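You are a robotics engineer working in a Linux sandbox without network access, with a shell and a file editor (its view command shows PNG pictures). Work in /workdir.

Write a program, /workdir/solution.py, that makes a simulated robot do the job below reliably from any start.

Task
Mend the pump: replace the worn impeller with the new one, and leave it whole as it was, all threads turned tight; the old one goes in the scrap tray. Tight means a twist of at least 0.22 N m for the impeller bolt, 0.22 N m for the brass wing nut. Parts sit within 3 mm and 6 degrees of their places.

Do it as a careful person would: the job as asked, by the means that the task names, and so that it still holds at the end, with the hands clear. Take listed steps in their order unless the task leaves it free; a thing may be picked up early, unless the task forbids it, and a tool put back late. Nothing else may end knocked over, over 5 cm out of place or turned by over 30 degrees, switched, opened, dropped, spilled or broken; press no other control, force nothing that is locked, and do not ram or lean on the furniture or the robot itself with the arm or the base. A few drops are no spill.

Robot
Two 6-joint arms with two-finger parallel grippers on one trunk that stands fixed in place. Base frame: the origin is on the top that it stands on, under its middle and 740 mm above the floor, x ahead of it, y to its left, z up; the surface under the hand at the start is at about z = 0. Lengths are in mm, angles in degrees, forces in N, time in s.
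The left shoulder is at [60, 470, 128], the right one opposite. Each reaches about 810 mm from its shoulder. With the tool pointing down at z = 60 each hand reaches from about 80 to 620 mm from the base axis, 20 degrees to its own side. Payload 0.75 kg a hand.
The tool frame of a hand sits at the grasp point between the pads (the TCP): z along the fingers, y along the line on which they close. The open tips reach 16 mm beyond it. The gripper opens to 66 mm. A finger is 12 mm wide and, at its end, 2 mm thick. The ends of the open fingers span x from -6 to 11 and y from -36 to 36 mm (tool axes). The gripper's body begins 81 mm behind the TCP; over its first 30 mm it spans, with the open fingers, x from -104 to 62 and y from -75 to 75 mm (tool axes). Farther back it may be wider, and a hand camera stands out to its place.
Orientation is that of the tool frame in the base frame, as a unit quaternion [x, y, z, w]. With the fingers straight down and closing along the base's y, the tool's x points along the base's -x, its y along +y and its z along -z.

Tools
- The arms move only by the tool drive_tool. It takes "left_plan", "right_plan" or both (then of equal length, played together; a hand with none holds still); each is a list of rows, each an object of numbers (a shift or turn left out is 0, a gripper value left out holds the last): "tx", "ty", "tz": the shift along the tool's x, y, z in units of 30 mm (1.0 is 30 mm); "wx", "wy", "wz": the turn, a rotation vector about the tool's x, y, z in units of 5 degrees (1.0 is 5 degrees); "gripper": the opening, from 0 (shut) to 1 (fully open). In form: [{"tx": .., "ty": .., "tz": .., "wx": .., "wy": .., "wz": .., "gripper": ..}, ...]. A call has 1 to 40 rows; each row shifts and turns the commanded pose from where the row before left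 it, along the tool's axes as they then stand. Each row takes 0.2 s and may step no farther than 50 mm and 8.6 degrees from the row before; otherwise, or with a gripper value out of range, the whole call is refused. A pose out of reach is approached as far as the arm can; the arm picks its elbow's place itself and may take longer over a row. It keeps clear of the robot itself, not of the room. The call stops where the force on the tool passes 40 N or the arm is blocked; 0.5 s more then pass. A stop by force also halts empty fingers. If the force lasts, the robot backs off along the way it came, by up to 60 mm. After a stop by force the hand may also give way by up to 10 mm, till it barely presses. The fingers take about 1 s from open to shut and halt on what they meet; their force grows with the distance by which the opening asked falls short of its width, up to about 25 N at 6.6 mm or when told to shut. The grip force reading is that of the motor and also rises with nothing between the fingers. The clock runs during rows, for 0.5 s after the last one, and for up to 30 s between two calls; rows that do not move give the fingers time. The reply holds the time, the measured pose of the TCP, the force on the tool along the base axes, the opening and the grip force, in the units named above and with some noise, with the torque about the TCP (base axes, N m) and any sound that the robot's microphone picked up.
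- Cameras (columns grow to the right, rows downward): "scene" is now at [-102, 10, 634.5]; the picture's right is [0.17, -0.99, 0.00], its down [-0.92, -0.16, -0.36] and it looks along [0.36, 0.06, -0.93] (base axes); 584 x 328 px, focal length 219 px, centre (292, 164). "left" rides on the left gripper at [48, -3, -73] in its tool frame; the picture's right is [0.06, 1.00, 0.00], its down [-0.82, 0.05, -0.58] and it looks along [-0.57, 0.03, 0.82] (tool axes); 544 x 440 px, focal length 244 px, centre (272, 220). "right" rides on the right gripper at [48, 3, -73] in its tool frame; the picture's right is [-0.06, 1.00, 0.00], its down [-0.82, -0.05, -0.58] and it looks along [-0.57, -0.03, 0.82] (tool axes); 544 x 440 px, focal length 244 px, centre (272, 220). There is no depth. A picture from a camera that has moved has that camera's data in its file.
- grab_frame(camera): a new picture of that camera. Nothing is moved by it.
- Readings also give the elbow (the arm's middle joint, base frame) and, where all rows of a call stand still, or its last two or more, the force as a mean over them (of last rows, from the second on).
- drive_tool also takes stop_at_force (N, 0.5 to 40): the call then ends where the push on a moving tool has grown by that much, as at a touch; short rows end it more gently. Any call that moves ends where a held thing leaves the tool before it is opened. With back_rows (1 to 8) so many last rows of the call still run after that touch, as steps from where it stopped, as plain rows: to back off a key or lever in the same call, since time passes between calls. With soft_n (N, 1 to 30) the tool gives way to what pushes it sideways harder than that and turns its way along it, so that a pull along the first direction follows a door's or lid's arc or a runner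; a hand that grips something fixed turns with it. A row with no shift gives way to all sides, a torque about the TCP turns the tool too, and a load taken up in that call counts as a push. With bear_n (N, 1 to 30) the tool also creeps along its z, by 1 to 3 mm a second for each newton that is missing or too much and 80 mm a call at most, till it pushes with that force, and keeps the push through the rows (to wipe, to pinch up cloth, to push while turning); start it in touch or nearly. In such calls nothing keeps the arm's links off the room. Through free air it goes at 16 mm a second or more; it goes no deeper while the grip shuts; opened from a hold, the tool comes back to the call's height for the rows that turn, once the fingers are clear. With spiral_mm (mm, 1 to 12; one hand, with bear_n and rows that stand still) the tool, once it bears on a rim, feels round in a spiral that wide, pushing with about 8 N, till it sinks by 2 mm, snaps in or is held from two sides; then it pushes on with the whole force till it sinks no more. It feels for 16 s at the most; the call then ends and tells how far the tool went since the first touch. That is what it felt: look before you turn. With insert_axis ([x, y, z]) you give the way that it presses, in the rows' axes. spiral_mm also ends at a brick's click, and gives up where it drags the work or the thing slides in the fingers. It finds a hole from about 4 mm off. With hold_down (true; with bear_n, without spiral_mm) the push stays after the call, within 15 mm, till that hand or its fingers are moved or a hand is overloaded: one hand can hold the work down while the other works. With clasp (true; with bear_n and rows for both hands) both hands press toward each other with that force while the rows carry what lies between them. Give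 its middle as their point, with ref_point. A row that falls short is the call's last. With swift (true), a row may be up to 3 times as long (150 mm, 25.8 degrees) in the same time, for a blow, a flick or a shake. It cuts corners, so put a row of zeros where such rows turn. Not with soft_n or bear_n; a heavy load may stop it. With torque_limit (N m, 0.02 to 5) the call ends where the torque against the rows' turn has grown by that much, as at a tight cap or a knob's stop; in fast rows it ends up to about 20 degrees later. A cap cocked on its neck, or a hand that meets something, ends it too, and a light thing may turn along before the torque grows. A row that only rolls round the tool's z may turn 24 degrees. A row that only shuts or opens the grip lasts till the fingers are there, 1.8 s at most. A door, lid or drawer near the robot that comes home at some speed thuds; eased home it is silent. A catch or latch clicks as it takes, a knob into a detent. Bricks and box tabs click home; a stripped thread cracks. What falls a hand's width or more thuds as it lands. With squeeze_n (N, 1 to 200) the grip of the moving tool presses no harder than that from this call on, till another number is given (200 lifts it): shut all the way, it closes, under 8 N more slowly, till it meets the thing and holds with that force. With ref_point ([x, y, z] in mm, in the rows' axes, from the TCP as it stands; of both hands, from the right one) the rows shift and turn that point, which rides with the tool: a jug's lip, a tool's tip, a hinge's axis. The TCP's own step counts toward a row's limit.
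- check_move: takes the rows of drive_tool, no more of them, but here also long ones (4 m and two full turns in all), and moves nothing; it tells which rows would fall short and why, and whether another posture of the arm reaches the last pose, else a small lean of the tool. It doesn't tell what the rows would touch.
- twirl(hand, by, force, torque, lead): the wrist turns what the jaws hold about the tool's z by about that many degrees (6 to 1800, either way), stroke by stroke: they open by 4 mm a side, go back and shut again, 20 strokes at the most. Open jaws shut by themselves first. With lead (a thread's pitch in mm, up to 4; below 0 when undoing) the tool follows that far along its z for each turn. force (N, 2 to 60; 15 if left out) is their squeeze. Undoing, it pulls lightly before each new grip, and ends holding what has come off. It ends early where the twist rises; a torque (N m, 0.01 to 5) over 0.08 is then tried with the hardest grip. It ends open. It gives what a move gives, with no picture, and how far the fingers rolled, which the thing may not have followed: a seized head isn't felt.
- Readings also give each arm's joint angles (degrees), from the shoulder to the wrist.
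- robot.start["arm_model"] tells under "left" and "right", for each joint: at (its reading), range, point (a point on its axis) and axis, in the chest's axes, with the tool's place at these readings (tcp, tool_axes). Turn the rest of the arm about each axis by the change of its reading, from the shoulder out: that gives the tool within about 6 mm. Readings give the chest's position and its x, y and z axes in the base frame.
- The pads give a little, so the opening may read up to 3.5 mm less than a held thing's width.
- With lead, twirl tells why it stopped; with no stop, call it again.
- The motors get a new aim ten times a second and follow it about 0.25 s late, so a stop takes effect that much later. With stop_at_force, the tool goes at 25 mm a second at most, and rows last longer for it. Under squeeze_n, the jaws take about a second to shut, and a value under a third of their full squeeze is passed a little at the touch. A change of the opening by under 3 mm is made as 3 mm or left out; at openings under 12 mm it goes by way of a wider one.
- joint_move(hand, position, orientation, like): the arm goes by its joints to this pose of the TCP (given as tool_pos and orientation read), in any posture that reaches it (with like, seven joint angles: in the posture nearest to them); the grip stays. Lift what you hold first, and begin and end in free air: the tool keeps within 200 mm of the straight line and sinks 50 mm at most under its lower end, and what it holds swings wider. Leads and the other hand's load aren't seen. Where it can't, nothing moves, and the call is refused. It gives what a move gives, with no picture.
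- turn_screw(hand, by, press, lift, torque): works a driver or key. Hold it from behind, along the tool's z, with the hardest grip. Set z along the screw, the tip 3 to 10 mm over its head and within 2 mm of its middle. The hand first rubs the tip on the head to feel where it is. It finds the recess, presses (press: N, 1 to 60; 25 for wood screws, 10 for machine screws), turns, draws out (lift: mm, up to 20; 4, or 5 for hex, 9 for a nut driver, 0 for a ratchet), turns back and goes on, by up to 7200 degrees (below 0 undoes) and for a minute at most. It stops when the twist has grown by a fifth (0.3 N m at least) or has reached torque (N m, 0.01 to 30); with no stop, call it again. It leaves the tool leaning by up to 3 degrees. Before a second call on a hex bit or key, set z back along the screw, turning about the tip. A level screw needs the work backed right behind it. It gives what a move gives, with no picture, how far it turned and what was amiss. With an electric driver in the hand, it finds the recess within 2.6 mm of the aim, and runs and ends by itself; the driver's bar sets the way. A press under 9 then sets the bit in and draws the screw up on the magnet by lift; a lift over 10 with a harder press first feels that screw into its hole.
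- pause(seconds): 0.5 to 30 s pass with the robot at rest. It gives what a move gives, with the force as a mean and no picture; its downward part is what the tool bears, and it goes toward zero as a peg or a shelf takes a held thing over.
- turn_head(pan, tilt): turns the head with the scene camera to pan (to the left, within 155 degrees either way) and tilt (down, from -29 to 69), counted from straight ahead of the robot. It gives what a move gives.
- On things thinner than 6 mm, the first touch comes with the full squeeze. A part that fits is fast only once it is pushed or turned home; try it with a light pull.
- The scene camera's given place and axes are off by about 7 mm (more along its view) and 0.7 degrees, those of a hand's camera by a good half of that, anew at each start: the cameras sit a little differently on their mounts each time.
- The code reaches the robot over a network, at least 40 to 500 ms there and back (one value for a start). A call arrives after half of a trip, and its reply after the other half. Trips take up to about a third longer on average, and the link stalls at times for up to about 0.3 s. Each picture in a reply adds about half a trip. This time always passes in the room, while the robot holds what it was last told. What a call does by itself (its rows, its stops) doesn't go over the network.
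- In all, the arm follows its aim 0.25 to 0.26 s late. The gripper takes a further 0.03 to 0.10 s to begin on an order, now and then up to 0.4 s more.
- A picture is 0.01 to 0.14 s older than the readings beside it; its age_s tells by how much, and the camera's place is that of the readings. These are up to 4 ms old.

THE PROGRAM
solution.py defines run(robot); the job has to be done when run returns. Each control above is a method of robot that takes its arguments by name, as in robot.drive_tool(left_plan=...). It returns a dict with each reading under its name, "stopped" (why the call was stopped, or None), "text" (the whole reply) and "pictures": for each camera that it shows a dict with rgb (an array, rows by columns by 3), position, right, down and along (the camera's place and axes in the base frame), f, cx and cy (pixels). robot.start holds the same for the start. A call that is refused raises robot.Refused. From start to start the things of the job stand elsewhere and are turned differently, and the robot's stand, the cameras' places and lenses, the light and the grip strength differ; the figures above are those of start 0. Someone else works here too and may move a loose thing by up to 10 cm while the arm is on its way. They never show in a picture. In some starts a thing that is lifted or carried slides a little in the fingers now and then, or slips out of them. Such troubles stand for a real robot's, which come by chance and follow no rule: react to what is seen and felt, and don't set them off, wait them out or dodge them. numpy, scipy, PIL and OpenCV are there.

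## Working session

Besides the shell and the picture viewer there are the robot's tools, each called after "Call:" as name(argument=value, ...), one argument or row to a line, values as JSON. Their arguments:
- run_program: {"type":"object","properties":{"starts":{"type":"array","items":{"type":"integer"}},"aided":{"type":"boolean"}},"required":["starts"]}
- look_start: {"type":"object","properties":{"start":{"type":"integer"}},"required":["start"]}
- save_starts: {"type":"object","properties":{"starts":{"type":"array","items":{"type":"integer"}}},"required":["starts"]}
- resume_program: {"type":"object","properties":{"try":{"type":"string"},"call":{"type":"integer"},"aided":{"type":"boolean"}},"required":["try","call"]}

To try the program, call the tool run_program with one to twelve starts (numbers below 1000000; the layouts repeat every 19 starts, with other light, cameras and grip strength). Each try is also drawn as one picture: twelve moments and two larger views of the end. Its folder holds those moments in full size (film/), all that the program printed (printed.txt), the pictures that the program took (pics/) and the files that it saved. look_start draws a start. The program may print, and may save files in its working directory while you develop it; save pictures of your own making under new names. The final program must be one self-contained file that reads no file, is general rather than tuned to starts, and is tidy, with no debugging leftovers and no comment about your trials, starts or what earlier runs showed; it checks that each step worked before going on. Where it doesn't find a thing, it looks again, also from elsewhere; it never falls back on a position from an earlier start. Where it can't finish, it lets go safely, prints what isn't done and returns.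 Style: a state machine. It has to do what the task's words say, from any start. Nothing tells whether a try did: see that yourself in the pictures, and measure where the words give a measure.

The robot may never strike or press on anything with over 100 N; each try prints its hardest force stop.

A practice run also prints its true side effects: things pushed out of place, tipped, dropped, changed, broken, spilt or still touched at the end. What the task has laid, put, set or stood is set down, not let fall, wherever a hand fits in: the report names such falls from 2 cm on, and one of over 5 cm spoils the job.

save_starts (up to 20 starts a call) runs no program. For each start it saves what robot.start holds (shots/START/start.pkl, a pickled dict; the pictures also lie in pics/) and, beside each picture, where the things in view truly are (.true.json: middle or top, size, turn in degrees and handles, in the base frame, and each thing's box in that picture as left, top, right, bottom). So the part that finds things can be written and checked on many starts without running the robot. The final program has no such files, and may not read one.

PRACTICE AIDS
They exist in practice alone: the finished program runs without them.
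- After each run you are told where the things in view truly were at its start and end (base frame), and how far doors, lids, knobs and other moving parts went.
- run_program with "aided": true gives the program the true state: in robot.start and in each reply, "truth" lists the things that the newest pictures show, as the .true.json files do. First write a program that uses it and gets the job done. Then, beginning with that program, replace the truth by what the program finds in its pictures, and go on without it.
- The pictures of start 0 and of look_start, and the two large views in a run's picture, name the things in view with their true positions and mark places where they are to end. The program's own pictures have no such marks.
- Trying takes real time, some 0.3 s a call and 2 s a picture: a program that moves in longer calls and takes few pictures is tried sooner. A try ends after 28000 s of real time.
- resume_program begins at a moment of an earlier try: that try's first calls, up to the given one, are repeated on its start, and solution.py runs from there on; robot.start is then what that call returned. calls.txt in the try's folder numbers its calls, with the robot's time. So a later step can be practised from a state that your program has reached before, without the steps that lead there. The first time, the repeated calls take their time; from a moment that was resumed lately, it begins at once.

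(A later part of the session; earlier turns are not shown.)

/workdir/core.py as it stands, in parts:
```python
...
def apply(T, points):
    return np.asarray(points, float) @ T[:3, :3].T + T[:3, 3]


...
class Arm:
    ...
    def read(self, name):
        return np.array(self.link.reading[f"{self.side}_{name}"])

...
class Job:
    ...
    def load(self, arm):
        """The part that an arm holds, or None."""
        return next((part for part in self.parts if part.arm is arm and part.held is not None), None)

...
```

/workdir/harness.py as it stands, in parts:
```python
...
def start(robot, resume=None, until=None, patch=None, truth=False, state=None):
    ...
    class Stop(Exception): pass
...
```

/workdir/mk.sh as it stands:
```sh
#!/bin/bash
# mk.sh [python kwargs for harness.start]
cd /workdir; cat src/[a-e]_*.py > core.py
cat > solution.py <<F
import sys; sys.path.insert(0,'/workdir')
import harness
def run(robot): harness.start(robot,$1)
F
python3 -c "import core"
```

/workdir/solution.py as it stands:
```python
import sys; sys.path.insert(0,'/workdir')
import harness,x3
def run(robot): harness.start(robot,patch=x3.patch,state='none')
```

```bash
cd /workdir && cat src/d_parts.py; cat harness.py; cat final.py
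```

```text
# ---------------------------------------------------------------- the parts


class Part:
    """A loose part: how it is seen and gripped, where it was seen last, and how it sits in the hand if it is held."""

    GRIP_HEIGHT = 0.0       # of the pads above the part's origin
    PAD = np.zeros(3)       # the point of the hand that goes there
    LEAN = 0.0
    YAWS = range(0, 360, 15)
    OPENING, WIDTH = 52.0, 0.0
    STAND = 0.0             # its origin's height when it stands on the bench
    ROOM = 45.0             # the free radius that it needs there
    CRUISE = 215.0          # the height at which the hand clears everything with it
    COLOUR, RADIUS, MIDDLE, FILL = "brass", 0.0, 0.0, (0.0, 0.0)    # the patch of colour that it makes
    OBLONG = False          # whether that patch shows how it is turned

    def __init__(self, name, arm, T):
        self.name, self.arm, self.pose = name, arm, T
        self.held, self.lost, self.misses = None, False, 0

    def grasp(self, yaw):
        """The hand's pose in the part's frame."""
        return hand(UP * self.GRIP_HEIGHT, yaw, self.LEAN) @ pose(-self.PAD)

    def grip_point(self):
        return self.pose[:3, 3] + UP * self.GRIP_HEIGHT

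    def is_gripped(self):
        return abs(self.arm.opening() - self.WIDTH) < 2.5

    def spot(self, view, span, centre):
        """Finds the part roughly, by its colour, at the height where it was and within a span of a centre."""
        centre = np.r_[centre[:2], self.pose[2, 3] + self.MIDDLE]
        T, fill = view.locate(self.COLOUR, centre, span, self.RADIUS, 1 + span / 150)
        note('  spot', self.name, T[:3, 3], fill)  # DEV
        require(self.FILL[0] < fill < self.FILL[1], f"the {self.name} is not to be seen")
        self.pose = upright(T[:3, 3] - UP * self.MIDDLE, bearing((T if self.OBLONG else self.pose)[:3, 0]))

    def see(self, view, span=5.0):
        """Finds the part exactly: in the hand, within a short span of where it was, or by its colour within a long one."""
        if self.held is not None:
            self.pose = self.arm.tool() @ self.held
        if span > 30:
            self.spot(view, span, self.pose[:3, 3])
        T, share = self.align(view, min(span, 24), span > 30)
        note('  see', self.name, T[:3, 3], round(bearing(T[:3, 0])), round(tilt(T), 1), 'd', gap(self.pose, T)[:3], float(share))  # DEV
        require(share > 1, f"the {self.name} is not where it was expected")
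        self.pose = T
        if self.held is not None:
            self.held = inverse(self.arm.tool()) @ T
        return T

    def raised(self, span):
        """The poses to try at different heights: a held part may have slid down in the fingers."""
        heights = np.linspace(-span / 3, span / 3, 5) if self.held is None else (0, -2, -4, -6, -8)
        return [shift(z=z) @ self.pose for z in heights]

    def align(self, view, span, any_yaw):
        """Fits the part's shape. Gives its pose, and how well it matches (1 is just enough)."""
        raise NotImplementedError


class Strainer(Part):
    GRIP_HEIGHT, OPENING, WIDTH = 18.0, 66.0, 31.1
    COLOUR, RADIUS, MIDDLE, FILL = "grey", 82.0, -6.0, (0.55, 1.2)
    STAND, ROOM, CRUISE = 34.0, 76.0, 225.0

    def align(self, view, span, any_yaw):
        yaws = range(-90, 90, 3) if any_yaw else range(-6, 7, 2)
        guesses = [T @ spin(yaw) for T in self.raised(span) for yaw in yaws]
        T = search([view.hole_rating(HOLES)], guesses, span, 1.5)
        for _ in range(2):
            T, share = fit([(view, STRAINER)], T, [30, 30, 30, 5, 5, 5])
        return T, share / 0.42


class Fastener(Part):
    """A threaded part that the fingers spin by half turns."""

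    HALF_TURNS = 13         # from tight to free
    PITCH = 1.0
    SINK = 0.0              # the share of its rise by which the fingers take it deeper
    LAG = 0.0               # by which it trails the fingers that undo it
    TWIST = 0.0             # the reading, with the wrist's friction in it, at which the fingers are done
    undone = 0              # half turns

    def rise(self):
        return self.PITCH / 2 * np.clip(self.undone, 0, self.HALF_TURNS)

    def grip_point(self):
        return super().grip_point() - UP * self.SINK * self.rise()

    def count_half_turn(self, way):
        before = self.rise()
        self.undone += way
        self.pose = shift(z=self.rise() - before) @ self.pose


class Nut(Fastener):
    GRIP_HEIGHT, PAD, OPENING, WIDTH = 19.5, np.array([1, 0, 0]), 52.0, 14.6
    YAWS, ROOM = (0, 180), 40.0
    RADIUS, MIDDLE, FILL = 22.0, 12.0, (0.12, 0.7)
    PITCH, SINK, LAG, TWIST = 1.25, 0.35, 26.0, 0.58

    def align(self, view, span, any_yaw):
        if self.held is None:
            guesses = [self.pose @ spin(yaw) for yaw in range(-90, 90, 10)]
            slack = [5, 5, 0.5 if self.pose[2, 3] < 50 else 0.1, 0.1, 0.1, 30]
        else:
            guesses = [T @ spin(yaw) for T in self.raised(span) for yaw in range(-20, 21, 10)]
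            slack = [0.1, 0.1, 3, 2, 2, 30]
        T, overlap = view.match(NUT, "brass", guesses, slack)
        return T, overlap / 0.7


class Impeller(Part):
    GRIP_HEIGHT, PAD, LEAN, OPENING, WIDTH = 10.5, np.array([4, 0, 11.5]), 22.0, 37.0, 25.3
    YAWS = range(9, 360, 60)    # the fingers go down between the vanes
    RADIUS, MIDDLE, FILL = 40.0, 6.0, (0.6, 1.25)

    def align(self, view, span, any_yaw):
        T = search([view.edge_rating(IMPELLER)], self.raised(span), span, 0.8)
        T, share = fit([(view, IMPELLER)], T, [5, 5, 4, 3, 3, 0.1] if self.held is not None else [5, 5, 4, 1, 1, 0.1])
        if self.held is None:
            T = search([view.edge_rating(VANES)], [T @ spin(yaw) for yaw in range(-30, 30, 2)], 0, 1)
        return T, share / 0.4


class WornImpeller(Impeller):
    COLOUR = "rust"


class Bolt(Fastener):
    GRIP_HEIGHT, OPENING, WIDTH = 4.8, 34.0, 18.4
    SINK, TWIST = 0.75, 0.14
    STAND = 22.0

    def align(self, view, span, any_yaw):
        if self.held is None:
            steps = np.arange(-span, span + 0.1, 3)
            guesses, slack = [shift(x, y) @ self.pose for x in steps for y in steps], [5, 5, 0.1, 0.1, 0.1, 0.1]
        else:
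            guesses, slack = self.raised(span), [0.1, 0.1, 3, 0.1, 0.1, 0.1]
        T, overlap = view.match(BOLT, "steel", guesses, slack)
        return T, overlap / 0.72


class Key(Part):
    GRIP_HEIGHT, LEAN, OPENING, WIDTH = 106.5, 30.0, 45.0, 13.9
    YAWS, CRUISE = (0, 180), 280.0
    COLLAR = 85.3           # where the yellow begins, above the tip
    COLOUR, RADIUS, MIDDLE, FILL = "yellow", 42.0, 108.0, (0.07, 0.6)
    OBLONG = True

    def align(self, view, span, any_yaw):
        if self.held is None:
            T, overlap = view.match(KEY_HANDLE, "brass", [self.pose], [9, 9, 0.5, 0.1, 0.1, 10])
            return T, overlap / 0.75
        grip = self.pose @ shift(z=self.GRIP_HEIGHT)
        bar, overlap = view.match(KEY_BAR, "brass", [shift(z=z) @ grip for z in range(-18, 7, 3)], [3, 3, 8, 2, 4, 2])
        view.hide(KEY_BAR, bar)
        grip = pose(bar[:3, 3], grip[:3, :3])
        swings = [grip @ pose(turn=rot([a, b, 0])) @ shift(z=-self.GRIP_HEIGHT)
                  for a in np.arange(-7, 7.1, 0.5) for b in np.arange(-10, 10.1, 0.6)]
        T = search([view.edge_rating(view.facing(KEY_SHAFT, self.pose))], swings, 0, 1)
        T, share, end_share = self.fit_shaft([view], T, 0.5)
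        return T, min(overlap / 0.8, share / 0.35, end_share / 0.4)

    def align_from_aside(self, views):
        """Finds the held key in views from several sides: its height by its yellow collar, its tip by its shaft."""
        felt, heights, collars = self.arm.tool() @ self.held, np.arange(62, 105, 0.5), []
        for view in views:
            across = np.arange(-10, 11)[:, None] * heading(bearing(view.camera[:3, 3] - felt[:3, 3]) + 90)
            widths = view.chart("yellow", apply(felt, heights[:, None] * UP)[:, None] + across).sum(1)
            collars.append(heights[np.argmax(widths > 4)])
        ratings = [view.edge_rating(view.facing(KEY_SHAFT, felt)) for view in views]
        guesses = [felt @ shift(z=np.median(collars) - self.COLLAR + z) for z in np.arange(-3, 3.1, 0.6)]
        T, share, _ = self.fit_shaft(views, search(ratings, guesses, 14, 0.7), 2)
        require(share > 0.45, "the key's shaft is not to be seen")
        return T

    def fit_shaft(self, views, T, slide):
        """Fits the shaft of the held key, which may swing and slide in the grip. Also gives the shares that match."""
        down = np.r_[0, 0, -self.GRIP_HEIGHT, np.zeros(7)]
        sights = [(view, view.facing(KEY_SHAFT, T) + down) for view in views]
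        grip, share = fit(sights, T @ shift(z=self.GRIP_HEIGHT), [slide] * 3 + [4, 4, 0.1], (3, 3, 2, 2, 2), 1)
        T = grip @ shift(z=-self.GRIP_HEIGHT)
        end_share = fit([(view, view.facing(KEY_END, T)) for view in views], T, [0.001] * 6, (2,), 1)[1]
        note('  shaft', float(share), float(end_share))  # DEV
        return T, share, end_share


class Tray(Part):
    STAND = TRAY_FLOOR
    COLOUR, RADIUS, MIDDLE, FILL = "red", 68.0, 18.0, (0.6, 1.3)

    def align(self, view, span, any_yaw):
        steps = np.linspace(-span, span, 5)
        guesses = [upright(self.pose[:3, 3] + [x, y, 0], yaw) for x in steps for y in steps for yaw in range(0, 90, 10)]
        T, overlap = view.match(TRAY, "red", guesses, [9, 9, 0.02, 0.01, 0.01, 10])
        return T, overlap / 0.7
"""dev harness: logs, checkpoints, annotated views"""
import sys, os, pickle, traceback, numpy as np, cv2
import core
np.set_printoptions(precision=2, suppress=True, linewidth=220)
def start(robot, resume=None, until=None, patch=None, truth=False, state=None):
    LOG=open('log.txt','w'); TR=open('trace.txt','w'); views=[]; J=[None]
    def note(*a): print(*[round(float(x),2) if isinstance(x,(float,np.floating)) else x for x in a],file=LOG,flush=True)
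    core.note=note
    call0=core.Link.call
    def call(self,name,**k):
        r=call0(self,name,**k); self.calls=getattr(self,'calls',0)+1
        if name=='drive_tool':
            s='left' if 'left_plan' in k else 'right'; rows=k[s+'_plan']; g=lambda n:' '.join(f'{x:.1f}' for x in np.ravel(r[s+'_'+n]))
            print(self.calls,s[0],len(rows),'p',g('tool_pos'),'F',g('contact_force'),'M',' '.join(f'{x:.2f}' for x in r[s+'_ft_torque']),'o',g('opening'),g('grip_force'),'q',g('joint angles'),[l[:120] for l in r['text'].split('\n') if 'reach' in l or 'short' in l] or '',file=TR,flush=True)
        for l in r['text'].split('\n'):
            if 'sound' in l or 'heard' in l or 'microphone' in l: note('   SOUND',l[:150])
        return r
    core.Link.call=call
    init0=core.View.__init__
    def init(self,*a,**k):
        init0(self,*a,**k)
        if J[0] is not None: self.n=J[0].link.calls; self.truth=J[0].link.reading.get('truth'); views.append(self)
    core.View.__init__=init
    def flush():
        os.makedirs('v',exist_ok=True)
        for v in views:
            if not hasattr(v,'fits') and not hasattr(v,'matched'): continue
            im=cv2.resize(v.rgb,None,fx=2,fy=2,interpolation=cv2.INTER_CUBIC).copy()
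            last={}
            for o,T,ok in getattr(v,'fits',[]): last[len(o)]=(o,T,ok)
            for o,T,ok in last.values():
                for u,k in zip(v.trace(o,T)[1],ok):
                    if abs(u).max()<5000: cv2.circle(im,(int(u[0]*2),int(u[1]*2)),1,(0,255,0) if k else (255,0,0),-1)
            if hasattr(v,'matched'):
                for P in v.matched[0]: cv2.polylines(im,[cv2.convexHull((v.project(core.apply(v.matched[1],P))*2).clip(-5000,5000).astype(np.int32))],True,(0,255,255),1)
            cv2.imwrite(f'v/{v.n:04d}.jpg',im[...,::-1],[1,88])
        pickle.dump({v.n:(cv2.imencode('.png',v.rgb)[1],v.camera,v.focal,v.centre,v.wood,np.packbits(v.clear>.5),v.truth) for v in views},open(f'v/raw{J[0].link.calls:04d}.pkl','wb'))
        views.clear()
    class Stop(Exception): pass
    def checkpoint(self,st):
        flush(); l=self.link; r,l.robot=l.robot,None; rd=l.reading; l.reading={k:v for k,v in rd.items() if k!='pictures'}
        pickle.dump((self,st.__name__),open(f'cp{l.calls:04d}_{st.__name__}.pkl','wb')); l.robot,l.reading=r,rd
        note('==',st.__name__,'call',l.calls,'t',rd['t'])
        if st.__name__==until and l.calls>first: raise Stop()
    core.Job.checkpoint=checkpoint
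    def tr(self,part):
        if not truth: return ''
        r=self.link.call('grab_frame',camera=part.arm.side if part is not self.bolt or self.key.held is None else 'right')
        nm=part.name.split()[-1]; ts=[t for t in r.get('truth',[]) if t['name'].endswith(nm) and 'centre' in t]
        ts.sort(key=lambda t:core.apart(t['centre'],part.pose[:3,3]))
        return [(t['centre'],t['yaw'],t['tilt']) for t in ts[:1]]
    core.Job.truth=tr
    if resume:
        job,name=pickle.load(open('/workdir/runs/'+resume,'rb')); job.link.robot=robot; job.link.reading.update(robot.start)
    else:
        job=core.Job(robot); name='look_over_bench'; job.link.calls=0
    J[0]=job; first=job.link.calls
    try:
        if patch: patch(job,note)
        if state!='none': job.run(getattr(job,state or name))
    except Stop: pass
    except Exception: traceback.print_exc(limit=-4,file=sys.stdout)
    flush(); note('end call',job.link.calls,'t',job.link.reading['t'])
"""builds the self-contained program from src"""
import glob,re,sys
s=''.join(open(f).read() for f in sorted(glob.glob('/workdir/src/[a-e]_*.py')))
s='\n'.join(l.replace('#F ','') for l in s.split('\n') if not l.endswith('# DEV'))
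s=re.sub(r'\n{4,}','\n\n\n',s); s=re.sub(r'\n{3,}(    )',r'\n\n\1',s)
open('/workdir/'+(sys.argv[1] if len(sys.argv)>1 else 'solution.py'),'w').write(s)
```

```bash
cd /workdir && cat src/a_geometry.py src/b_view.py
```

```text
"""Mends the pump: opens it, swaps the worn impeller for the new one and closes it again.

Lengths are in mm, angles in degrees, forces in N and torques in N m, all in the base frame unless said otherwise.
"""
from collections import Counter
from contextlib import suppress

import cv2
import numpy as np
from scipy.optimize import least_squares
from scipy.spatial.transform import Rotation

UP = np.array([0.0, 0.0, 1.0])
DOWN = np.diag([-1.0, 1.0, -1.0])


class Trouble(Exception):
    """A step did not work out."""


FAILURES = (Trouble, ValueError, cv2.error)     # the last two come of fits to useless pictures


def note(*a): pass  # DEV


def require(condition, complaint):
    if not condition:
        raise Trouble(complaint)


# ---------------------------------------------------------------- geometry


def rot(vector):
    return Rotation.from_rotvec(vector, degrees=True).as_matrix()


def rotvec(matrix):
    return Rotation.from_matrix(matrix).as_rotvec(degrees=True)


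def pose(position=(0, 0, 0), turn=None):
    T = np.eye(4)
    T[:3, 3] = position
    if turn is not None:
        T[:3, :3] = turn
    return T


def shift(x=0.0, y=0.0, z=0.0):
    return pose((x, y, z))


def spin(angle):
    return pose(turn=rot(UP * angle))


def inverse(T):
    return pose(-T[:3, :3].T @ T[:3, 3], T[:3, :3].T)


def apply(T, points):
    return np.asarray(points, float) @ T[:3, :3].T + T[:3, 3]


def gap(A, B):
    """Shift and rotation vector, in the outer axes, that take pose A to pose B."""
    return np.r_[B[:3, 3] - A[:3, 3], rotvec(B[:3, :3] @ A[:3, :3].T)]


def nudge(T, step):
    return pose(T[:3, 3] + step[:3], rot(step[3:]) @ T[:3, :3])


def wrap(angle, period=360.0):
    return (angle + period / 2) % period - period / 2


def bearing(vector):
    return np.degrees(np.arctan2(vector[1], vector[0]))


def heading(angle):
    return rot(UP * angle)[:, 0]


def apart(a, b):
    """The level distance between places."""
    return np.linalg.norm(np.asarray(a)[..., :2] - np.asarray(b)[..., :2], axis=-1)


def tilt(T):
    return np.degrees(np.arccos(np.clip(T[2, 2], -1, 1)))


def upright(position, yaw):
    return pose(position) @ spin(yaw)


def levelled(T):
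    return upright(T[:3, 3], bearing(T[:3, 0]))


def at_height(T, z):
    return shift(z=z - T[2, 3]) @ T


def hand(position, yaw, lean=0.0):
    """The hand pointing down and, by the lean, forward in the direction yaw."""
    return pose(position, rot(UP * yaw) @ DOWN @ rot([0, -lean, 0]))


def as_rows(step):
    """A step in the tool's axes, as rows for drive_tool that are short enough."""
    turn = rotvec(step[:3, :3])
    count = int(max(np.linalg.norm(step[:3, 3]) / 48, np.linalg.norm(turn) / 8.4)) + 1
    parts = [rot(-turn * k / count) @ step[:3, 3] / count for k in range(count)]
    names = ("tx", "ty", "tz", "wx", "wy", "wz")
    return [dict(zip(names, map(float, np.r_[part / 30, turn / count / 5]))) for part in parts]


# ---------------------------------------------------------------- shapes
# An outline is an array of edge points: place, tangent, outward direction and polarity
# (+1: brighter outside, -1: darker outside, 0: either). A solid is a list of convex point clouds.


def circle(radius, z, count, centre=(0, 0), polarity=0):
    a = (np.arange(count) + 0.5) * 2 * np.pi / count
    out = np.stack([np.cos(a), np.sin(a), np.zeros(count)], 1)
    return np.hstack([out * radius + [*centre, z], np.cross(UP, out), out, np.full((count, 1), polarity)])


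def segment(a, b, count, out, polarity=0):
    a, b = np.array(a, float), np.array(b, float)
    t = (np.arange(count)[:, None] + 0.5) / count
    rest = np.r_[(b - a) / np.linalg.norm(b - a), out, polarity]
    return np.hstack([a + t * (b - a), np.tile(rest, (count, 1))])


def vane(turn):
    """Both upper edges of one of the impeller's swept vanes."""
    spine = np.array([radius * heading(turn - 27 + 2.15 * radius) + UP * 9.5 for radius in range(17, 40, 2)])
    across = np.cross(UP, np.diff(spine, axis=0))
    across *= 1.2 / np.linalg.norm(across, axis=1, keepdims=True)
    return np.vstack([segment(a + s * n, b + s * n, 1, s * n)
                      for a, b, n in zip(spine, spine[1:], across) for s in (1, -1)])


def cylinder(radius, bottom, top, chamfer=0.0):
    rings = ((radius - chamfer, bottom), (radius, bottom + chamfer), (radius, top - chamfer), (radius - chamfer, top))
    return np.vstack([circle(r, z, 24)[:, :3] for r, z in rings])


def rounded_box(size, radius, z):
    ball = np.vstack([circle(np.cos(a), np.sin(a), 16)[:, :3] for a in np.radians([-80, -55, -30, -8, 8, 30, 55, 80])])
    return np.sign(ball) * (np.array(size) / 2 - radius) + radius * ball + UP * z


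def finger_outline(opening):
    parts, y = [], opening / 2
    for s in (1, -1):
        parts += [segment((1, s * (y + 0.15), 15.3), (7.8, s * (y + 0.2), 15.5), 14, (0, -s, 1), 1),
                  segment((-1.2, s * (y + 0.25), 13.4), (-10.78, s * (y + 2.81), -14), 24, (-1, -s, 0), 1),
                  segment((9.7, s * (y + 2.08), 13.55), (13.34, s * (y + 9.65), -4), 24, (1, 0, 0), 1)]
    return np.vstack(parts)


def finger_solid(opening):
    finger = np.array([(-25, 6, -55), (-1.2, 0, 13.4), (1, 0, 15.6), (8, 0, 15.6), (9.9, 2, 13.6),
                       (13.5, 9.7, -4), (21, 25, -38), (-25, 70, -55)]) + [0, opening / 2, 0]
    return [finger, finger * [1, -1, 1]]


# Origins: the strainer's top face, the housing's top face, the impeller's and the nut's underside,
# the bolt's top and the key's tip. The studs, the wings and the key's handle lie along x.
HOLES = np.array([radius * heading(360 * k / count) for radius, count in ((26.42, 12), (37.58, 18), (48.8, 22))
                  for k in range(count) if count != 22 or k % 11])
STRAINER = np.vstack([circle(82, 0, 120, polarity=1)] + [circle(2.75, 0, 8, hole[:2], 1) for hole in HOLES])
IMPELLER = np.vstack([circle(40, 3, 80), circle(13, 19.5, 40), circle(6.2, 20, 20, polarity=1)])
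VANES = np.vstack([vane(turn) for turn in range(0, 360, 60)])
BOLT = [cylinder(10.15, -12, -6.3, 0.8), cylinder(4.8, -7, 0, 0.3)]
KEY_HOLE = circle(3.1, -1.2, 24, polarity=1)
KEY_END = circle(2.3, 0.2, 40)[np.r_[:6, 34:40]]
KEY_SHAFT = np.vstack([segment((0, s * 2.5, 50), (0, s * 2.5, 2), 30, (0, s, 0), 1) for s in (1, -1)] + [KEY_END])
STUD_END = np.vstack([segment((0, s * 4.1, 0.5), (0, s * 4.1, 8), 8, (0, s, 0), -1) for s in (1, -1)]
                     + [circle(4.1, 0, 24, polarity=-1)[np.r_[:5, 19:24]], circle(3.2, 12, 24, polarity=-1)[8:16]])
KEY_BAR = [rounded_box((78, 15, 20), 4.7, 0)]
KEY_HANDLE = [KEY_BAR[0] + UP * 106.5, cylinder(4.5, 86, 98)]
WING = np.array([(x, y, z) for x, z in ((6, 1), (6, 8), (13.6, 21), (16, 21), (19.5, 20), (19.5, 15)) for y in (-2, 2)])
NUT = [cylinder(8, 0.5, 10.2, 0.8), WING, WING * [-1, 1, 1]]
TRAY = [np.array([(x, y, z) for x in (-62.5, 62.5) for y in (-62.5, 62.5) for z in (-4, 26)])]
IMPELLER_BULK = [cylinder(41, 0, 11), cylinder(14, 0, 21)]

STRAINER_TOP = 142.0    # heights above the bench
HOUSING_TOP = 108.0
IMPELLER_SEAT = 98.0
BOLT_TOP = 131.0
BLOCK_TOP = 34.0
KEY_TIP = 4.0
TRAY_FLOOR = 4.0
STUD_TOP = 153.0
STUD = 62.0             # from the pump's axis
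POLE = np.array([0.0, 0.0, 35.0, 700.0])    # the trunk: x, y, radius, top


# ---------------------------------------------------------------- pictures


def camera_pose(picture):
    u, _, vt = np.linalg.svd(np.array([picture["right"], picture["down"], picture["along"]], float).T)
    return pose(picture["position"], u @ vt)


def level_grid(x_range, y_range, z, cell):
    x, y = np.meshgrid(np.arange(*x_range, cell), np.arange(*y_range, cell), indexing="ij")
    return np.dstack([x, y, np.full(x.shape, float(z))])


class View:
    """A picture with its camera's pose. Colours are judged against that of the wooden bench."""

    def __init__(self, picture, camera, wood=None):
        self.rgb = picture["rgb"]  # DEV
        self.camera = camera
        self.focal = picture["f"]
        self.centre = np.array([picture["cx"], picture["cy"]])
        self.log = cv2.GaussianBlur(np.log(picture["rgb"].astype(np.float32) + 12), (0, 0), 0.7)
        self.clear = np.pad(np.ones(np.array(self.log.shape[:2]) - 6, np.float32), 3)
        tint = np.dstack([self.log.mean(2), self.log[..., 0] - self.log[..., 1], self.log[..., 1] - self.log[..., 2]])
        if wood is None:
            bench = self.sample(tint, self.project(level_grid((0, 400), (-350, 350), 0, 8))).reshape(-1, 3)
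            wood = np.median(bench[bench[:, 2] >= np.median(bench[:, 2]) - 0.1], 0)
        self.wood = wood
        self.light, self.red, self.yellow = np.moveaxis(tint - wood, 2, 0)

    def colour(self, name):
        """How far each pixel has the named colour, from 0 to 1."""
        margin = {"brass": lambda: np.minimum(self.yellow - 0.22, 0.35 - self.red),
                  "yellow": lambda: self.yellow - 0.7,
                  "red": lambda: np.minimum(self.red - 0.6, 0.1 - self.yellow),
                  "rust": lambda: np.minimum(self.red - 0.2, 0.6 - self.red + np.minimum(self.yellow + 0.05, 0)),
                  "grey": lambda: np.minimum(-0.12 - self.light, 0.18 - np.hypot(self.red + 0.17, self.yellow + 0.27)),
                  "steel": lambda: 0.2 - np.hypot(self.red + 0.17, self.yellow + 0.27),
                  "paper": lambda: np.minimum(self.light - 0.05, -0.08 - self.red),
                  "wood": lambda: 0.14 - np.hypot(1.4 * self.red, self.yellow)}[name]()
        return np.clip(0.5 + margin / 0.15, 0, 1).astype(np.float32)

    def project(self, points):
        p = apply(inverse(self.camera), points)
        return self.centre + self.focal * p[..., :2] / np.maximum(p[..., 2:], 1)

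    @staticmethod
    def sample(image, pixels):
        uv = (pixels.reshape(-1, pixels.shape[-2], 2) - 0.5).astype(np.float32)
        values = cv2.remap(image, uv, None, cv2.INTER_LINEAR, borderMode=cv2.BORDER_REPLICATE)
        return values.reshape(pixels.shape[:-1] + image.shape[2:])

    def chart(self, colour, grid):
        """A colour's mask laid out on a level grid."""
        return self.sample(self.colour(colour) * self.clear, self.project(grid))

    def locate(self, colour, centre, span, radius, cell=2.0):
        """The fullest round patch of a colour at the height of centre: its middle, filled share and long axis."""
        size = span + radius
        grid = level_grid(centre[0] + np.array([-size, size]), centre[1] + np.array([-size, size]), centre[2], cell)
        mask = self.chart(colour, grid)
        ticks = np.arange(-1.5 * radius // cell, 1.5 * radius // cell + 2) * cell
        distance = np.hypot(*np.meshgrid(ticks, ticks)) / radius
        disc = (distance < 1) / np.sum(distance < 1)
        score = cv2.filter2D(mask, -1, disc - 0.5 * disc.max() * ((distance > 1.2) & (distance < 1.5)),
                             borderType=cv2.BORDER_CONSTANT)
        middle = grid.reshape(-1, 3)[np.argmax(score - (apart(grid, centre) > span))]
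        for _ in range(3):
            weight = (mask * (apart(grid, middle) < 1.1 * radius)).ravel() + 1e-9
            middle = np.average(grid.reshape(-1, 3), 0, weight)
        axis = np.linalg.eigh(np.cov(grid.reshape(-1, 3).T, aweights=weight))[1][:, -1]
        return upright(middle, bearing(axis)), weight.sum() * cell ** 2 / (np.pi * radius ** 2)

    def paint(self, solid, T, corner, size, fine=4):
        """A solid's silhouette in a window of the picture."""
        canvas = np.zeros((size[1] * fine, size[0] * fine), np.uint8)
        for piece in solid:
            uv = np.clip(((self.project(apply(T, piece)) - corner) * fine - 0.5) * 16, -1e6, 1e6)
            cv2.fillConvexPoly(canvas, cv2.convexHull(uv.round().astype(np.int32)), 255, cv2.LINE_8, 4)
        return cv2.resize(canvas, tuple(map(int, size)), interpolation=cv2.INTER_AREA).astype(np.float32) / 255

    def hide(self, solid, T):
        covered = self.paint(solid, T, np.zeros(2), self.clear.shape[::-1], 1)
        self.clear = self.clear * (1 - cv2.dilate(covered, np.ones((3, 3))))

    def match(self, solid, colour, guesses, slack):
        """Fits a solid's silhouette to a colour, from the best of the guesses. Gives its pose and the overlap."""
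        uv = self.project(np.vstack([apply(T, np.vstack(solid)) for T in guesses]))
        limit = np.array(self.clear.shape[::-1])
        corner = np.clip(uv.min(0) - 14, 0, limit - 8).astype(int)
        size = np.clip(uv.max(0) + 14, corner + 8, limit).astype(int) - corner
        window = np.s_[corner[1]:corner[1] + size[1], corner[0]:corner[0] + size[0]]
        mask, clear = self.colour(colour)[window], self.clear[window]
        rims = cv2.findContours((mask > 0.5).astype(np.uint8), cv2.RETR_EXTERNAL, cv2.CHAIN_APPROX_SIMPLE)[0]
        if len(solid) == 1:
            rims = [cv2.convexHull(rim) for rim in rims]
        mask = np.maximum(mask, cv2.erode(cv2.drawContours(np.zeros(mask.shape, np.uint8), rims, -1, 1, -1), None))

        def misfit(T, blur, fine=4):
            return cv2.GaussianBlur((self.paint(solid, T, corner, size, fine) - mask) * clear, (0, 0), blur).ravel()

        T = prior = min(guesses, key=lambda guess: np.sum(misfit(guess, 2, 1) ** 2))
        stiffness = np.diag(0.5 / np.asarray(slack, float) ** 2)
        for blur in (4, 4, 3, 2, 2, 1.2, 1.2, 1.2):
            J = np.array([(misfit(nudge(T, e), blur) - misfit(nudge(T, -e), blur)) / (2 * e.sum())
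                          for e in np.diag([0.3, 0.3, 0.3, 1, 1, 1])])
            T = nudge(T, np.linalg.solve(J @ J.T + stiffness, stiffness @ gap(T, prior) - J @ misfit(T, blur)))
        drawn = self.paint(solid, T, corner, size)
        nearby = clear * cv2.dilate(drawn, np.ones((13, 13)))
        self.matched = (solid, T)  # DEV
        return T, np.sum(np.minimum(drawn, mask) * clear) / max(np.sum(np.maximum(drawn, mask) * nearby), 30)

    def trace(self, outline, T):
        """The outline's points in space and in the picture, and their outward normals there."""
        points = apply(T, outline[:, :3])
        uv = self.project(points)
        along, out = (self.project(points + 0.05 * outline[:, k:k + 3] @ T[:3, :3].T) - uv for k in (3, 6))
        normal = along[:, ::-1] * [1, -1] / (np.linalg.norm(along, axis=1, keepdims=True) + 1e-12)
        return points, uv, normal * np.where((normal * out).sum(1) < 0, -1, 1)[:, None]

    def facing(self, outline, T):
        """The outline of a round thing, turned about its axis so that its x points at the camera."""
        turn = rot(UP * bearing(apply(inverse(T), self.camera[:3, 3])))
        return np.hstack([(outline[:, :9].reshape(-1, 3) @ turn.T).reshape(-1, 9), outline[:, 9:]])

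    def edges(self, uv, normal, polarity, reach):
        """How far along each normal the likeliest edge lies, and whether there is one."""
        s = np.arange(-reach - 1, reach + 1.01, 0.5)
        values = self.sample(self.log, uv[:, None] + normal[:, None] * s[:, None])
        step, s = values[:, 2:] - values[:, :-2], s[1:-1]
        strength = np.where(polarity[:, None] != 0, polarity[:, None] * step.mean(2), np.sqrt((step ** 2).mean(2)))
        inner = strength[:, 1:-1]
        peak = (inner >= strength[:, 2:]) & (inner > strength[:, :-2])
        k = np.argmax(peak * inner * np.exp(-0.5 * (s[1:-1] / reach) ** 2), 1) + 1
        i = np.arange(len(uv))
        a, b, c = strength[i, k - 1], strength[i, k], strength[i, k + 1]
        return s[k] + 0.25 * (a - c) / np.minimum(a - 2 * b + c, -1e-6), peak[i, k - 1] & (b > 0.03)

    def edge_rating(self, outline):
        """A function that tells how well an outline lies on edges, for a pose and many shifts of it."""
        smooth = cv2.GaussianBlur(self.log, (0, 0), 1.0)
        slopes = [cv2.Sobel(smooth, cv2.CV_32F, *d) / 8 * self.clear[..., None] for d in ((1, 0), (0, 1))]

        def rate(T, shifts):
            points, _, normal = self.trace(outline, T)
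            uv = self.project(points + shifts)
            rise = sum(self.sample(slope, uv) * normal[:, k:k + 1] for k, slope in enumerate(slopes))
            rise = np.where(outline[:, 9] != 0, rise.mean(2) * outline[:, 9], np.sqrt((rise ** 2).mean(2)))
            return np.clip(rise, -0.1, 0.1).mean(1)

        return rate

    def hole_rating(self, holes):
        """A function that tells how well a pattern of holes lies on small dark spots."""
        dark = cv2.morphologyEx(self.light, cv2.MORPH_BLACKHAT, np.ones((15, 15)))
        dark = cv2.GaussianBlur(np.minimum(dark, 0.6) * self.clear, (0, 0), 1.5)
        return lambda T, shifts: self.sample(dark, self.project(apply(T, holes) + shifts)).mean(1)

    def measure(self, outline, T, reach):
        """For each point of an outline: its shift per unit of motion, its way to an edge, and if it is found and seen."""
        points, uv, normal = self.trace(outline, T)
        offset, found = self.edges(uv, normal, outline[:, 9], reach)
        motions = [np.tile(e, (len(uv), 1)) for e in np.eye(3)]
        motions += [np.radians(np.cross(e, points - T[:3, 3])) for e in np.eye(3)]
        J = np.array([((self.project(points + 0.01 * m) - uv) * normal).sum(1) * 100 for m in motions]).T
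        return J, offset, found, self.sample(self.clear, uv) > 0.99


def search(ratings, guesses, span, step):
    """Slides each guessed pose over a grid of level shifts; gives the one that is rated best."""
    grid = level_grid((-span, span + 0.01), (-span, span + 0.01), 0, step).reshape(-1, 1, 3)
    scores = np.array([sum(rate(T, grid) for rate in ratings) for T in guesses])
    guess, cell = np.unravel_index(scores.argmax(), scores.shape)
    return pose(grid[cell, 0]) @ guesses[guess]


def fit(sights, T, slack, reaches=(4, 3, 2, 2, 1.5, 1.5), bloom=0.001):
    """Draws a thing's outline onto the edges in each (view, outline). Gives its pose and the share that matches.

    Blur may make the thing look thinner or thicker by about `bloom` pixels."""
    prior, stiffness, step = T, np.diag(0.5 / np.r_[slack, bloom] ** 2), np.zeros(7)
    for reach in reaches:
        J, offset, found, seen = map(np.concatenate, zip(*[view.measure(edge, T, reach) for view, edge in sights]))
        J, step[:6] = np.c_[J, np.ones(len(J))], 0
        for _ in range(6):
            weight = found * seen / (1 + ((offset - J @ step) * 4 / reach) ** 2) ** 2
            step = np.linalg.solve(J.T @ (J * weight[:, None]) + stiffness,
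                                   J.T @ (weight * offset) + stiffness @ np.r_[gap(T, prior), 0])
        T = nudge(T, step[:6])
    fit.bloom = step[6]  # DEV
    matched = found & seen & (abs(offset - J @ step) < 0.7)
    k = 0  # DEV
    for view, edge in sights: view.__dict__.setdefault('fits', []).append((edge, T, matched[k:k + len(edge)])); k += len(edge)  # DEV
    return T, matched.sum() / max(seen.sum(), 0.25 * len(seen))
```

```bash
cd /workdir && cat lg.sh; ls runs | tail -16; for s in 51 53; do echo "--- $s"; grep -n -B7 "STOP" runs/058_start$s/log.txt | grep -v "torque" | cut -c1-230 | awk '/STOP/ || 1' | grep -B7 "STOP" | head -40; grep "==" runs/058_start$s/log.txt | tr '\n' ' ' | sed 's/== //g; s/ t [0-9.]*//g; s/ call//g'; echo; done
```

```text
#!/bin/bash
# lg.sh run from_regex nlines
awk -v pat="$2" '$0 ~ pat {p=1} p' runs/$1/log.txt | sed -E 's/ +/ /g; s/; the commanded.*//' | grep -vE "${4:-^ shaft}" | cut -c1-${W:-150} | head -${3:-30}
057_start24
057_start25
057_start34
058_start38
058_start39
058_start40
058_start41
058_start44
058_start46
058_start47
058_start48
058_start50
058_start51
058_start53
058_start55
059_start51
--- 51
203-  see new impeller [131.49 -86.56  -1.02] -10 0.4 d [-0.23 -0.67 -0.49] 1.95
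204-  see new impeller [131.87 -87.02   1.96] -10 0.5 d [ 0.38 -0.46  2.97] 2.0
205-    glide 13 6.4 11.2 [[0.4, 0.5, 0.8, 0.7, 0.7], [-0.0, 0.1, 0.0, 0.0, 0.2], [2.8, 2.5, 1.7, 1.3, 0.4]]
206-  see new impeller [131.11 -86.85   0.67] -8 0.7 d [-0.77  0.17 -1.29] 1.84
207-    glide 14 8.75 11.5 [[-1.2, -0.3, -0.9, -0.6, 0.0], [-0.2, -0.1, -0.4, -0.2, -0.4], [-6.4, -4.5, -4.1, -1.4, 1.7]]
208-  best -17.5 99
209-  see new impeller [196.55  95.69 136.96] 32 1.2 d [-0.47  1.01 -0.25] 1.67
210:   STOP stopped in row 1 (right hand): the force on the tool passed its limit at 40 N (the readings are from after the stop); the commanded pose is now the measured one
--
267-  swing 101 [-0.49  1.03 -4.23] 0.37 [ 6.8 21.1 10. ] 
268-  swing 97 [-0.14  1.42 -4.4 ] 0.45 [ 7.  21.4  8.8] 
269-  swing 93 [ 0.11  0.8  -4.45] 0.43 [ 5.5 16.1  3.4] 
270-  swing 89 [ 0.6   1.07 -4.47] 0.53 [ 6.2 20.7  8.5] 
271-  swing 85 [ 0.95  1.52 -4.65] 0.55 [ 6.5 18.5  6.4] 
272-  swing 81 [ 2.52  2.12 -4.84] 0.62 [ 4.6 12.1 15.8] 
273-  swing 77 [ 1.04  0.82 -5.03] 0.69 [ -3.2 -16.1  -5.1] 
274:   STOP stopped in row 1 (right hand): the force on the tool passed its limit at 40 N (the readings are from after the stop); the commanded pose is now the measured one
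look_over_bench 0 calibrate_cameras 6 survey_pump 12 undo_nut 24 park_nut 126 undo_nut 151 park_nut 262 lift_strainer 282 park_strainer 316 take_key 343 loosen_bolt 383 return_key 462 undo_bolt 519 lift_worn_impeller 635 scrap_worn_impeller 672 seat_new_impeller 703 seat_new_impeller 781 check_new_impeller 834 start_bolt 837 screw_bolt 861 take_key 916 tighten_bolt 954 tighten_bolt 1031 take_key 1039 take_key 1044 take_key 1054 tighten_bolt 1089 tighten_bolt 1091 tighten_bolt 1134 tighten_bolt 1148 take_key 1165 take_key 1168 take_key 1171 take_key 1174 
--- 53
193-  see new impeller [188.22  -1.36 142.84] -30 0.9 d [ 0.03 -0.01  0.21] 1.63
194-    glide 39 4.1 11.5 [[0.5, 0.6, 0.6, 0.7, 0.6], [0.5, 0.6, 0.4, 0.4, 0.3], [0.6, 0.4, -0.3, -0.4, -0.4]]
195-== check_new_impeller call 707 t 937.5
196-  see new impeller [191.3   -0.1  100.63] -36 0.5 d [ 0.33 -0.36  0.23] 1.7
197-== start_bolt call 710 t 945.4
198-  see new impeller [190.85   0.55 102.58] 92 0.5 d [-0.25 -0.49  4.58] 1.69
199-  see impeller bolt [192.74   1.37 175.23] 46 1.2 d [ 0.11  0.   -1.06] 1.35
200:   STOP stopped in row 1 (left hand): the force on the tool passed its limit at 40 N (the readings are from after the stop); the commanded pose is now the measured one
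--
320-    glide 12 6.1 7.6 [[0.3, -0.6, -1.1, -1.0, -1.1], [0.3, 0.1, 0.1, -0.1, -0.4], [4.5, 3.2, 2.3, 1.7, 0.6]]
321-  see left wing nut [292.75 290.33   2.23] -89 0.1 d [1.64 0.65 1.1 ] 1.33
322-    glide 11 8.9 10.6 [[-1.9, -1.2, -0.6, 0.2, 1.4], [-0.1, -0.3, -0.2, -0.1, -0.1], [-9.7, -7.9, -6.0, -3.0, -0.1]]
323-  see strainer [189.87  -0.26 144.22] 90 0.9 d [-1.23 -1.29  1.91] 1.68
324-  see left wing nut [201.34  74.03 186.77] 49 2.4 d [ 0.02  0.03 -0.19] 1.35
325-  stud [-0.45  0.98  0.  ] 1.0 0.39
326-   SOUND heard: thud
327:   STOP stopped in row 1 (left hand): the held thing left the tool; the commanded pose is now the measured one
look_over_bench 0 calibrate_cameras 6 survey_pump 12 undo_nut 24 park_nut 118 undo_nut 144 park_nut 232 lift_strainer 254 park_strainer 278 take_key 305 loosen_bolt 343 return_key 414 undo_bolt 469 lift_worn_impeller 564 scrap_worn_impeller 601 seat_new_impeller 634 check_new_impeller 707 start_bolt 710 start_bolt 731 screw_bolt 771 take_key 842 tighten_bolt 881 tighten_bolt 956 return_key 1024 seat_strainer 1079 start_nut 1138 start_nut 1186 start_nut 1197 start_nut 1207 start_nut 1217 start_nut 1227 start_nut 1237 start_nut 1247 
```

```bash
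cd /workdir && cat > e7.py <<'EOF'
s=open('harness.py').read()
s=s.replace("""        job,name=pickle.load(open('/workdir/runs/'+resume,'rb')); job""","""        import glob
        c=[pickle.load(open(glob.glob('/workdir/runs/'+r+'*.pkl')[0],'rb')) for r in resume.split()]
        job,name=min(c,key=lambda x:abs(x[0].link.reading['t']-robot.start['t'])); job""")
s=s.replace("""        if st.__name__==until and l.calls>first: raise Stop()""","""        if until and (st.__name__ in until.split() or until=='next') and l.calls>first: raise Stop()""")
s=s.replace("""            s='left' if 'left_plan' in k else 'right'; rows=k[s+'_plan'];""","""            s='left' if 'left_plan' in k else 'right'; rows=k[s+'_plan']; ask=np.sum([[w.get(n,0)*30 for n in ('tx','ty','tz')] for w in rows],0);""")
s=s.replace("""print(self.calls,s[0],len(rows),'p',""","""print(self.calls,s[0],len(rows),'ask',' '.join(f'{x:.1f}' for x in core.Rotation.from_quat(r[s+'_orientation']).apply(ask)),'p',""")
open('harness.py','w').write(s)
EOF
python3 e7.py; ./mk.sh "resume='058_start51/cp0703 058_start53/cp0710 058_start51/cp0954', until='next'"; cat solution.py
```

```text
import sys; sys.path.insert(0,'/workdir')
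import harness
def run(robot): harness.start(robot,resume='058_start51/cp0703 058_start53/cp0710 058_start51/cp0954', until='next')
```

Call:
resume_program(
  try="058_start53",
  call=710,
  aided=true,
)

```text
start 53: the program ran to its end; ended at 969 s after 25 calls; force stops 0; side effects: pump bolt is still touched; picture: runs/060_start53/film.png
truly, at the start (base frame, mm): new impeller middle [48.0, -120.0, 10.0], turned -85.0 degrees; pump strainer middle [190.0, 0.0, 134.0], turned -90.0 degrees; brass wing nut middle [190.0, 62.0, 154.0], turned -90.0 degrees; brass wing nut middle [190.0, -62.0, 154.0], turned -90.0 degrees; worn impeller middle [190.0, 0.0, 108.0], turned -90.0 degrees; scrap tray top [44.0, -265.0, 4.0], turned 95.0 degrees; yellow hex key middle [259.0, -236.0, 62.0], turned 0.0 degrees; scrap tray middle [44.0, -265.0, 15.0], turned -85.0 degrees; leaflet middle [464.0, 81.0, 133.0], turned -98.0 degrees
truly, at the end (base frame, mm): new impeller middle [190.0, 0.0, 108.0], turned -96.0 degrees; pump strainer middle [150.0, 217.0, 26.0], turned -90.0 degrees; impeller bolt middle [190.0, 0.0, 126.0], turned -54.0 degrees; brass wing nut middle [290.0, 290.0, 12.0], turned 91.0 degrees; brass wing nut middle [279.0, -410.0, 12.0], turned -3.0 degrees; worn impeller middle [45.0, -264.0, 14.0], turned -63.0 degrees; scrap tray top [44.0, -265.0, 4.0], turned 95.0 degrees; yellow hex key middle [262.0, -238.0, 62.0], turned -2.0 degrees; leaflet middle [464.0, 81.0, 133.0], turned -98.0 degrees; scrap tray middle [44.0, -265.0, 15.0], turned -85.0 degrees
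```

Call:
resume_program(
  try="058_start51",
  call=703,
  aided=true,
)

```text
start 51: the program ran to its end; ended at 1126 s after 76 calls; force stops 0; side effects: pump bolt is still touched; picture: runs/061_start51/film.png
truly, at the start (base frame, mm): new impeller middle [125.0, -81.0, 10.0], turned 170.0 degrees; pump strainer middle [190.0, 100.0, 134.0], turned -90.0 degrees; brass wing nut middle [190.0, 162.0, 154.0], turned -90.0 degrees; brass wing nut middle [190.0, 38.0, 154.0], turned -90.0 degrees; worn impeller middle [190.0, 100.0, 108.0], turned -90.0 degrees; scrap tray top [158.0, -238.0, 4.0], turned 73.0 degrees; leaflet middle [493.0, 228.0, 133.0], turned -88.0 degrees; yellow hex key middle [259.0, -136.0, 62.0], turned 0.0 degrees; scrap tray middle [158.0, -238.0, 15.0], turned -107.0 degrees
truly, at the end (base frame, mm): new impeller middle [190.0, 100.0, 108.0], turned -150.0 degrees; pump strainer middle [231.0, 329.0, 26.0], turned -89.0 degrees; impeller bolt middle [224.0, 453.0, 311.0], turned -123.0 degrees; brass wing nut middle [45.0, 270.0, 12.0], turned 60.0 degrees; brass wing nut middle [350.0, -290.0, 12.0], turned 4.0 degrees; worn impeller middle [154.0, -232.0, 14.0], turned -124.0 degrees; scrap tray top [158.0, -238.0, 4.0], turned 73.0 degrees; yellow hex key middle [259.0, -138.0, 62.0], turned 1.0 degrees; leaflet middle [493.0, 228.0, 133.0], turned -88.0 degrees; scrap tray middle [158.0, -238.0, 15.0], turned -107.0 degrees
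```

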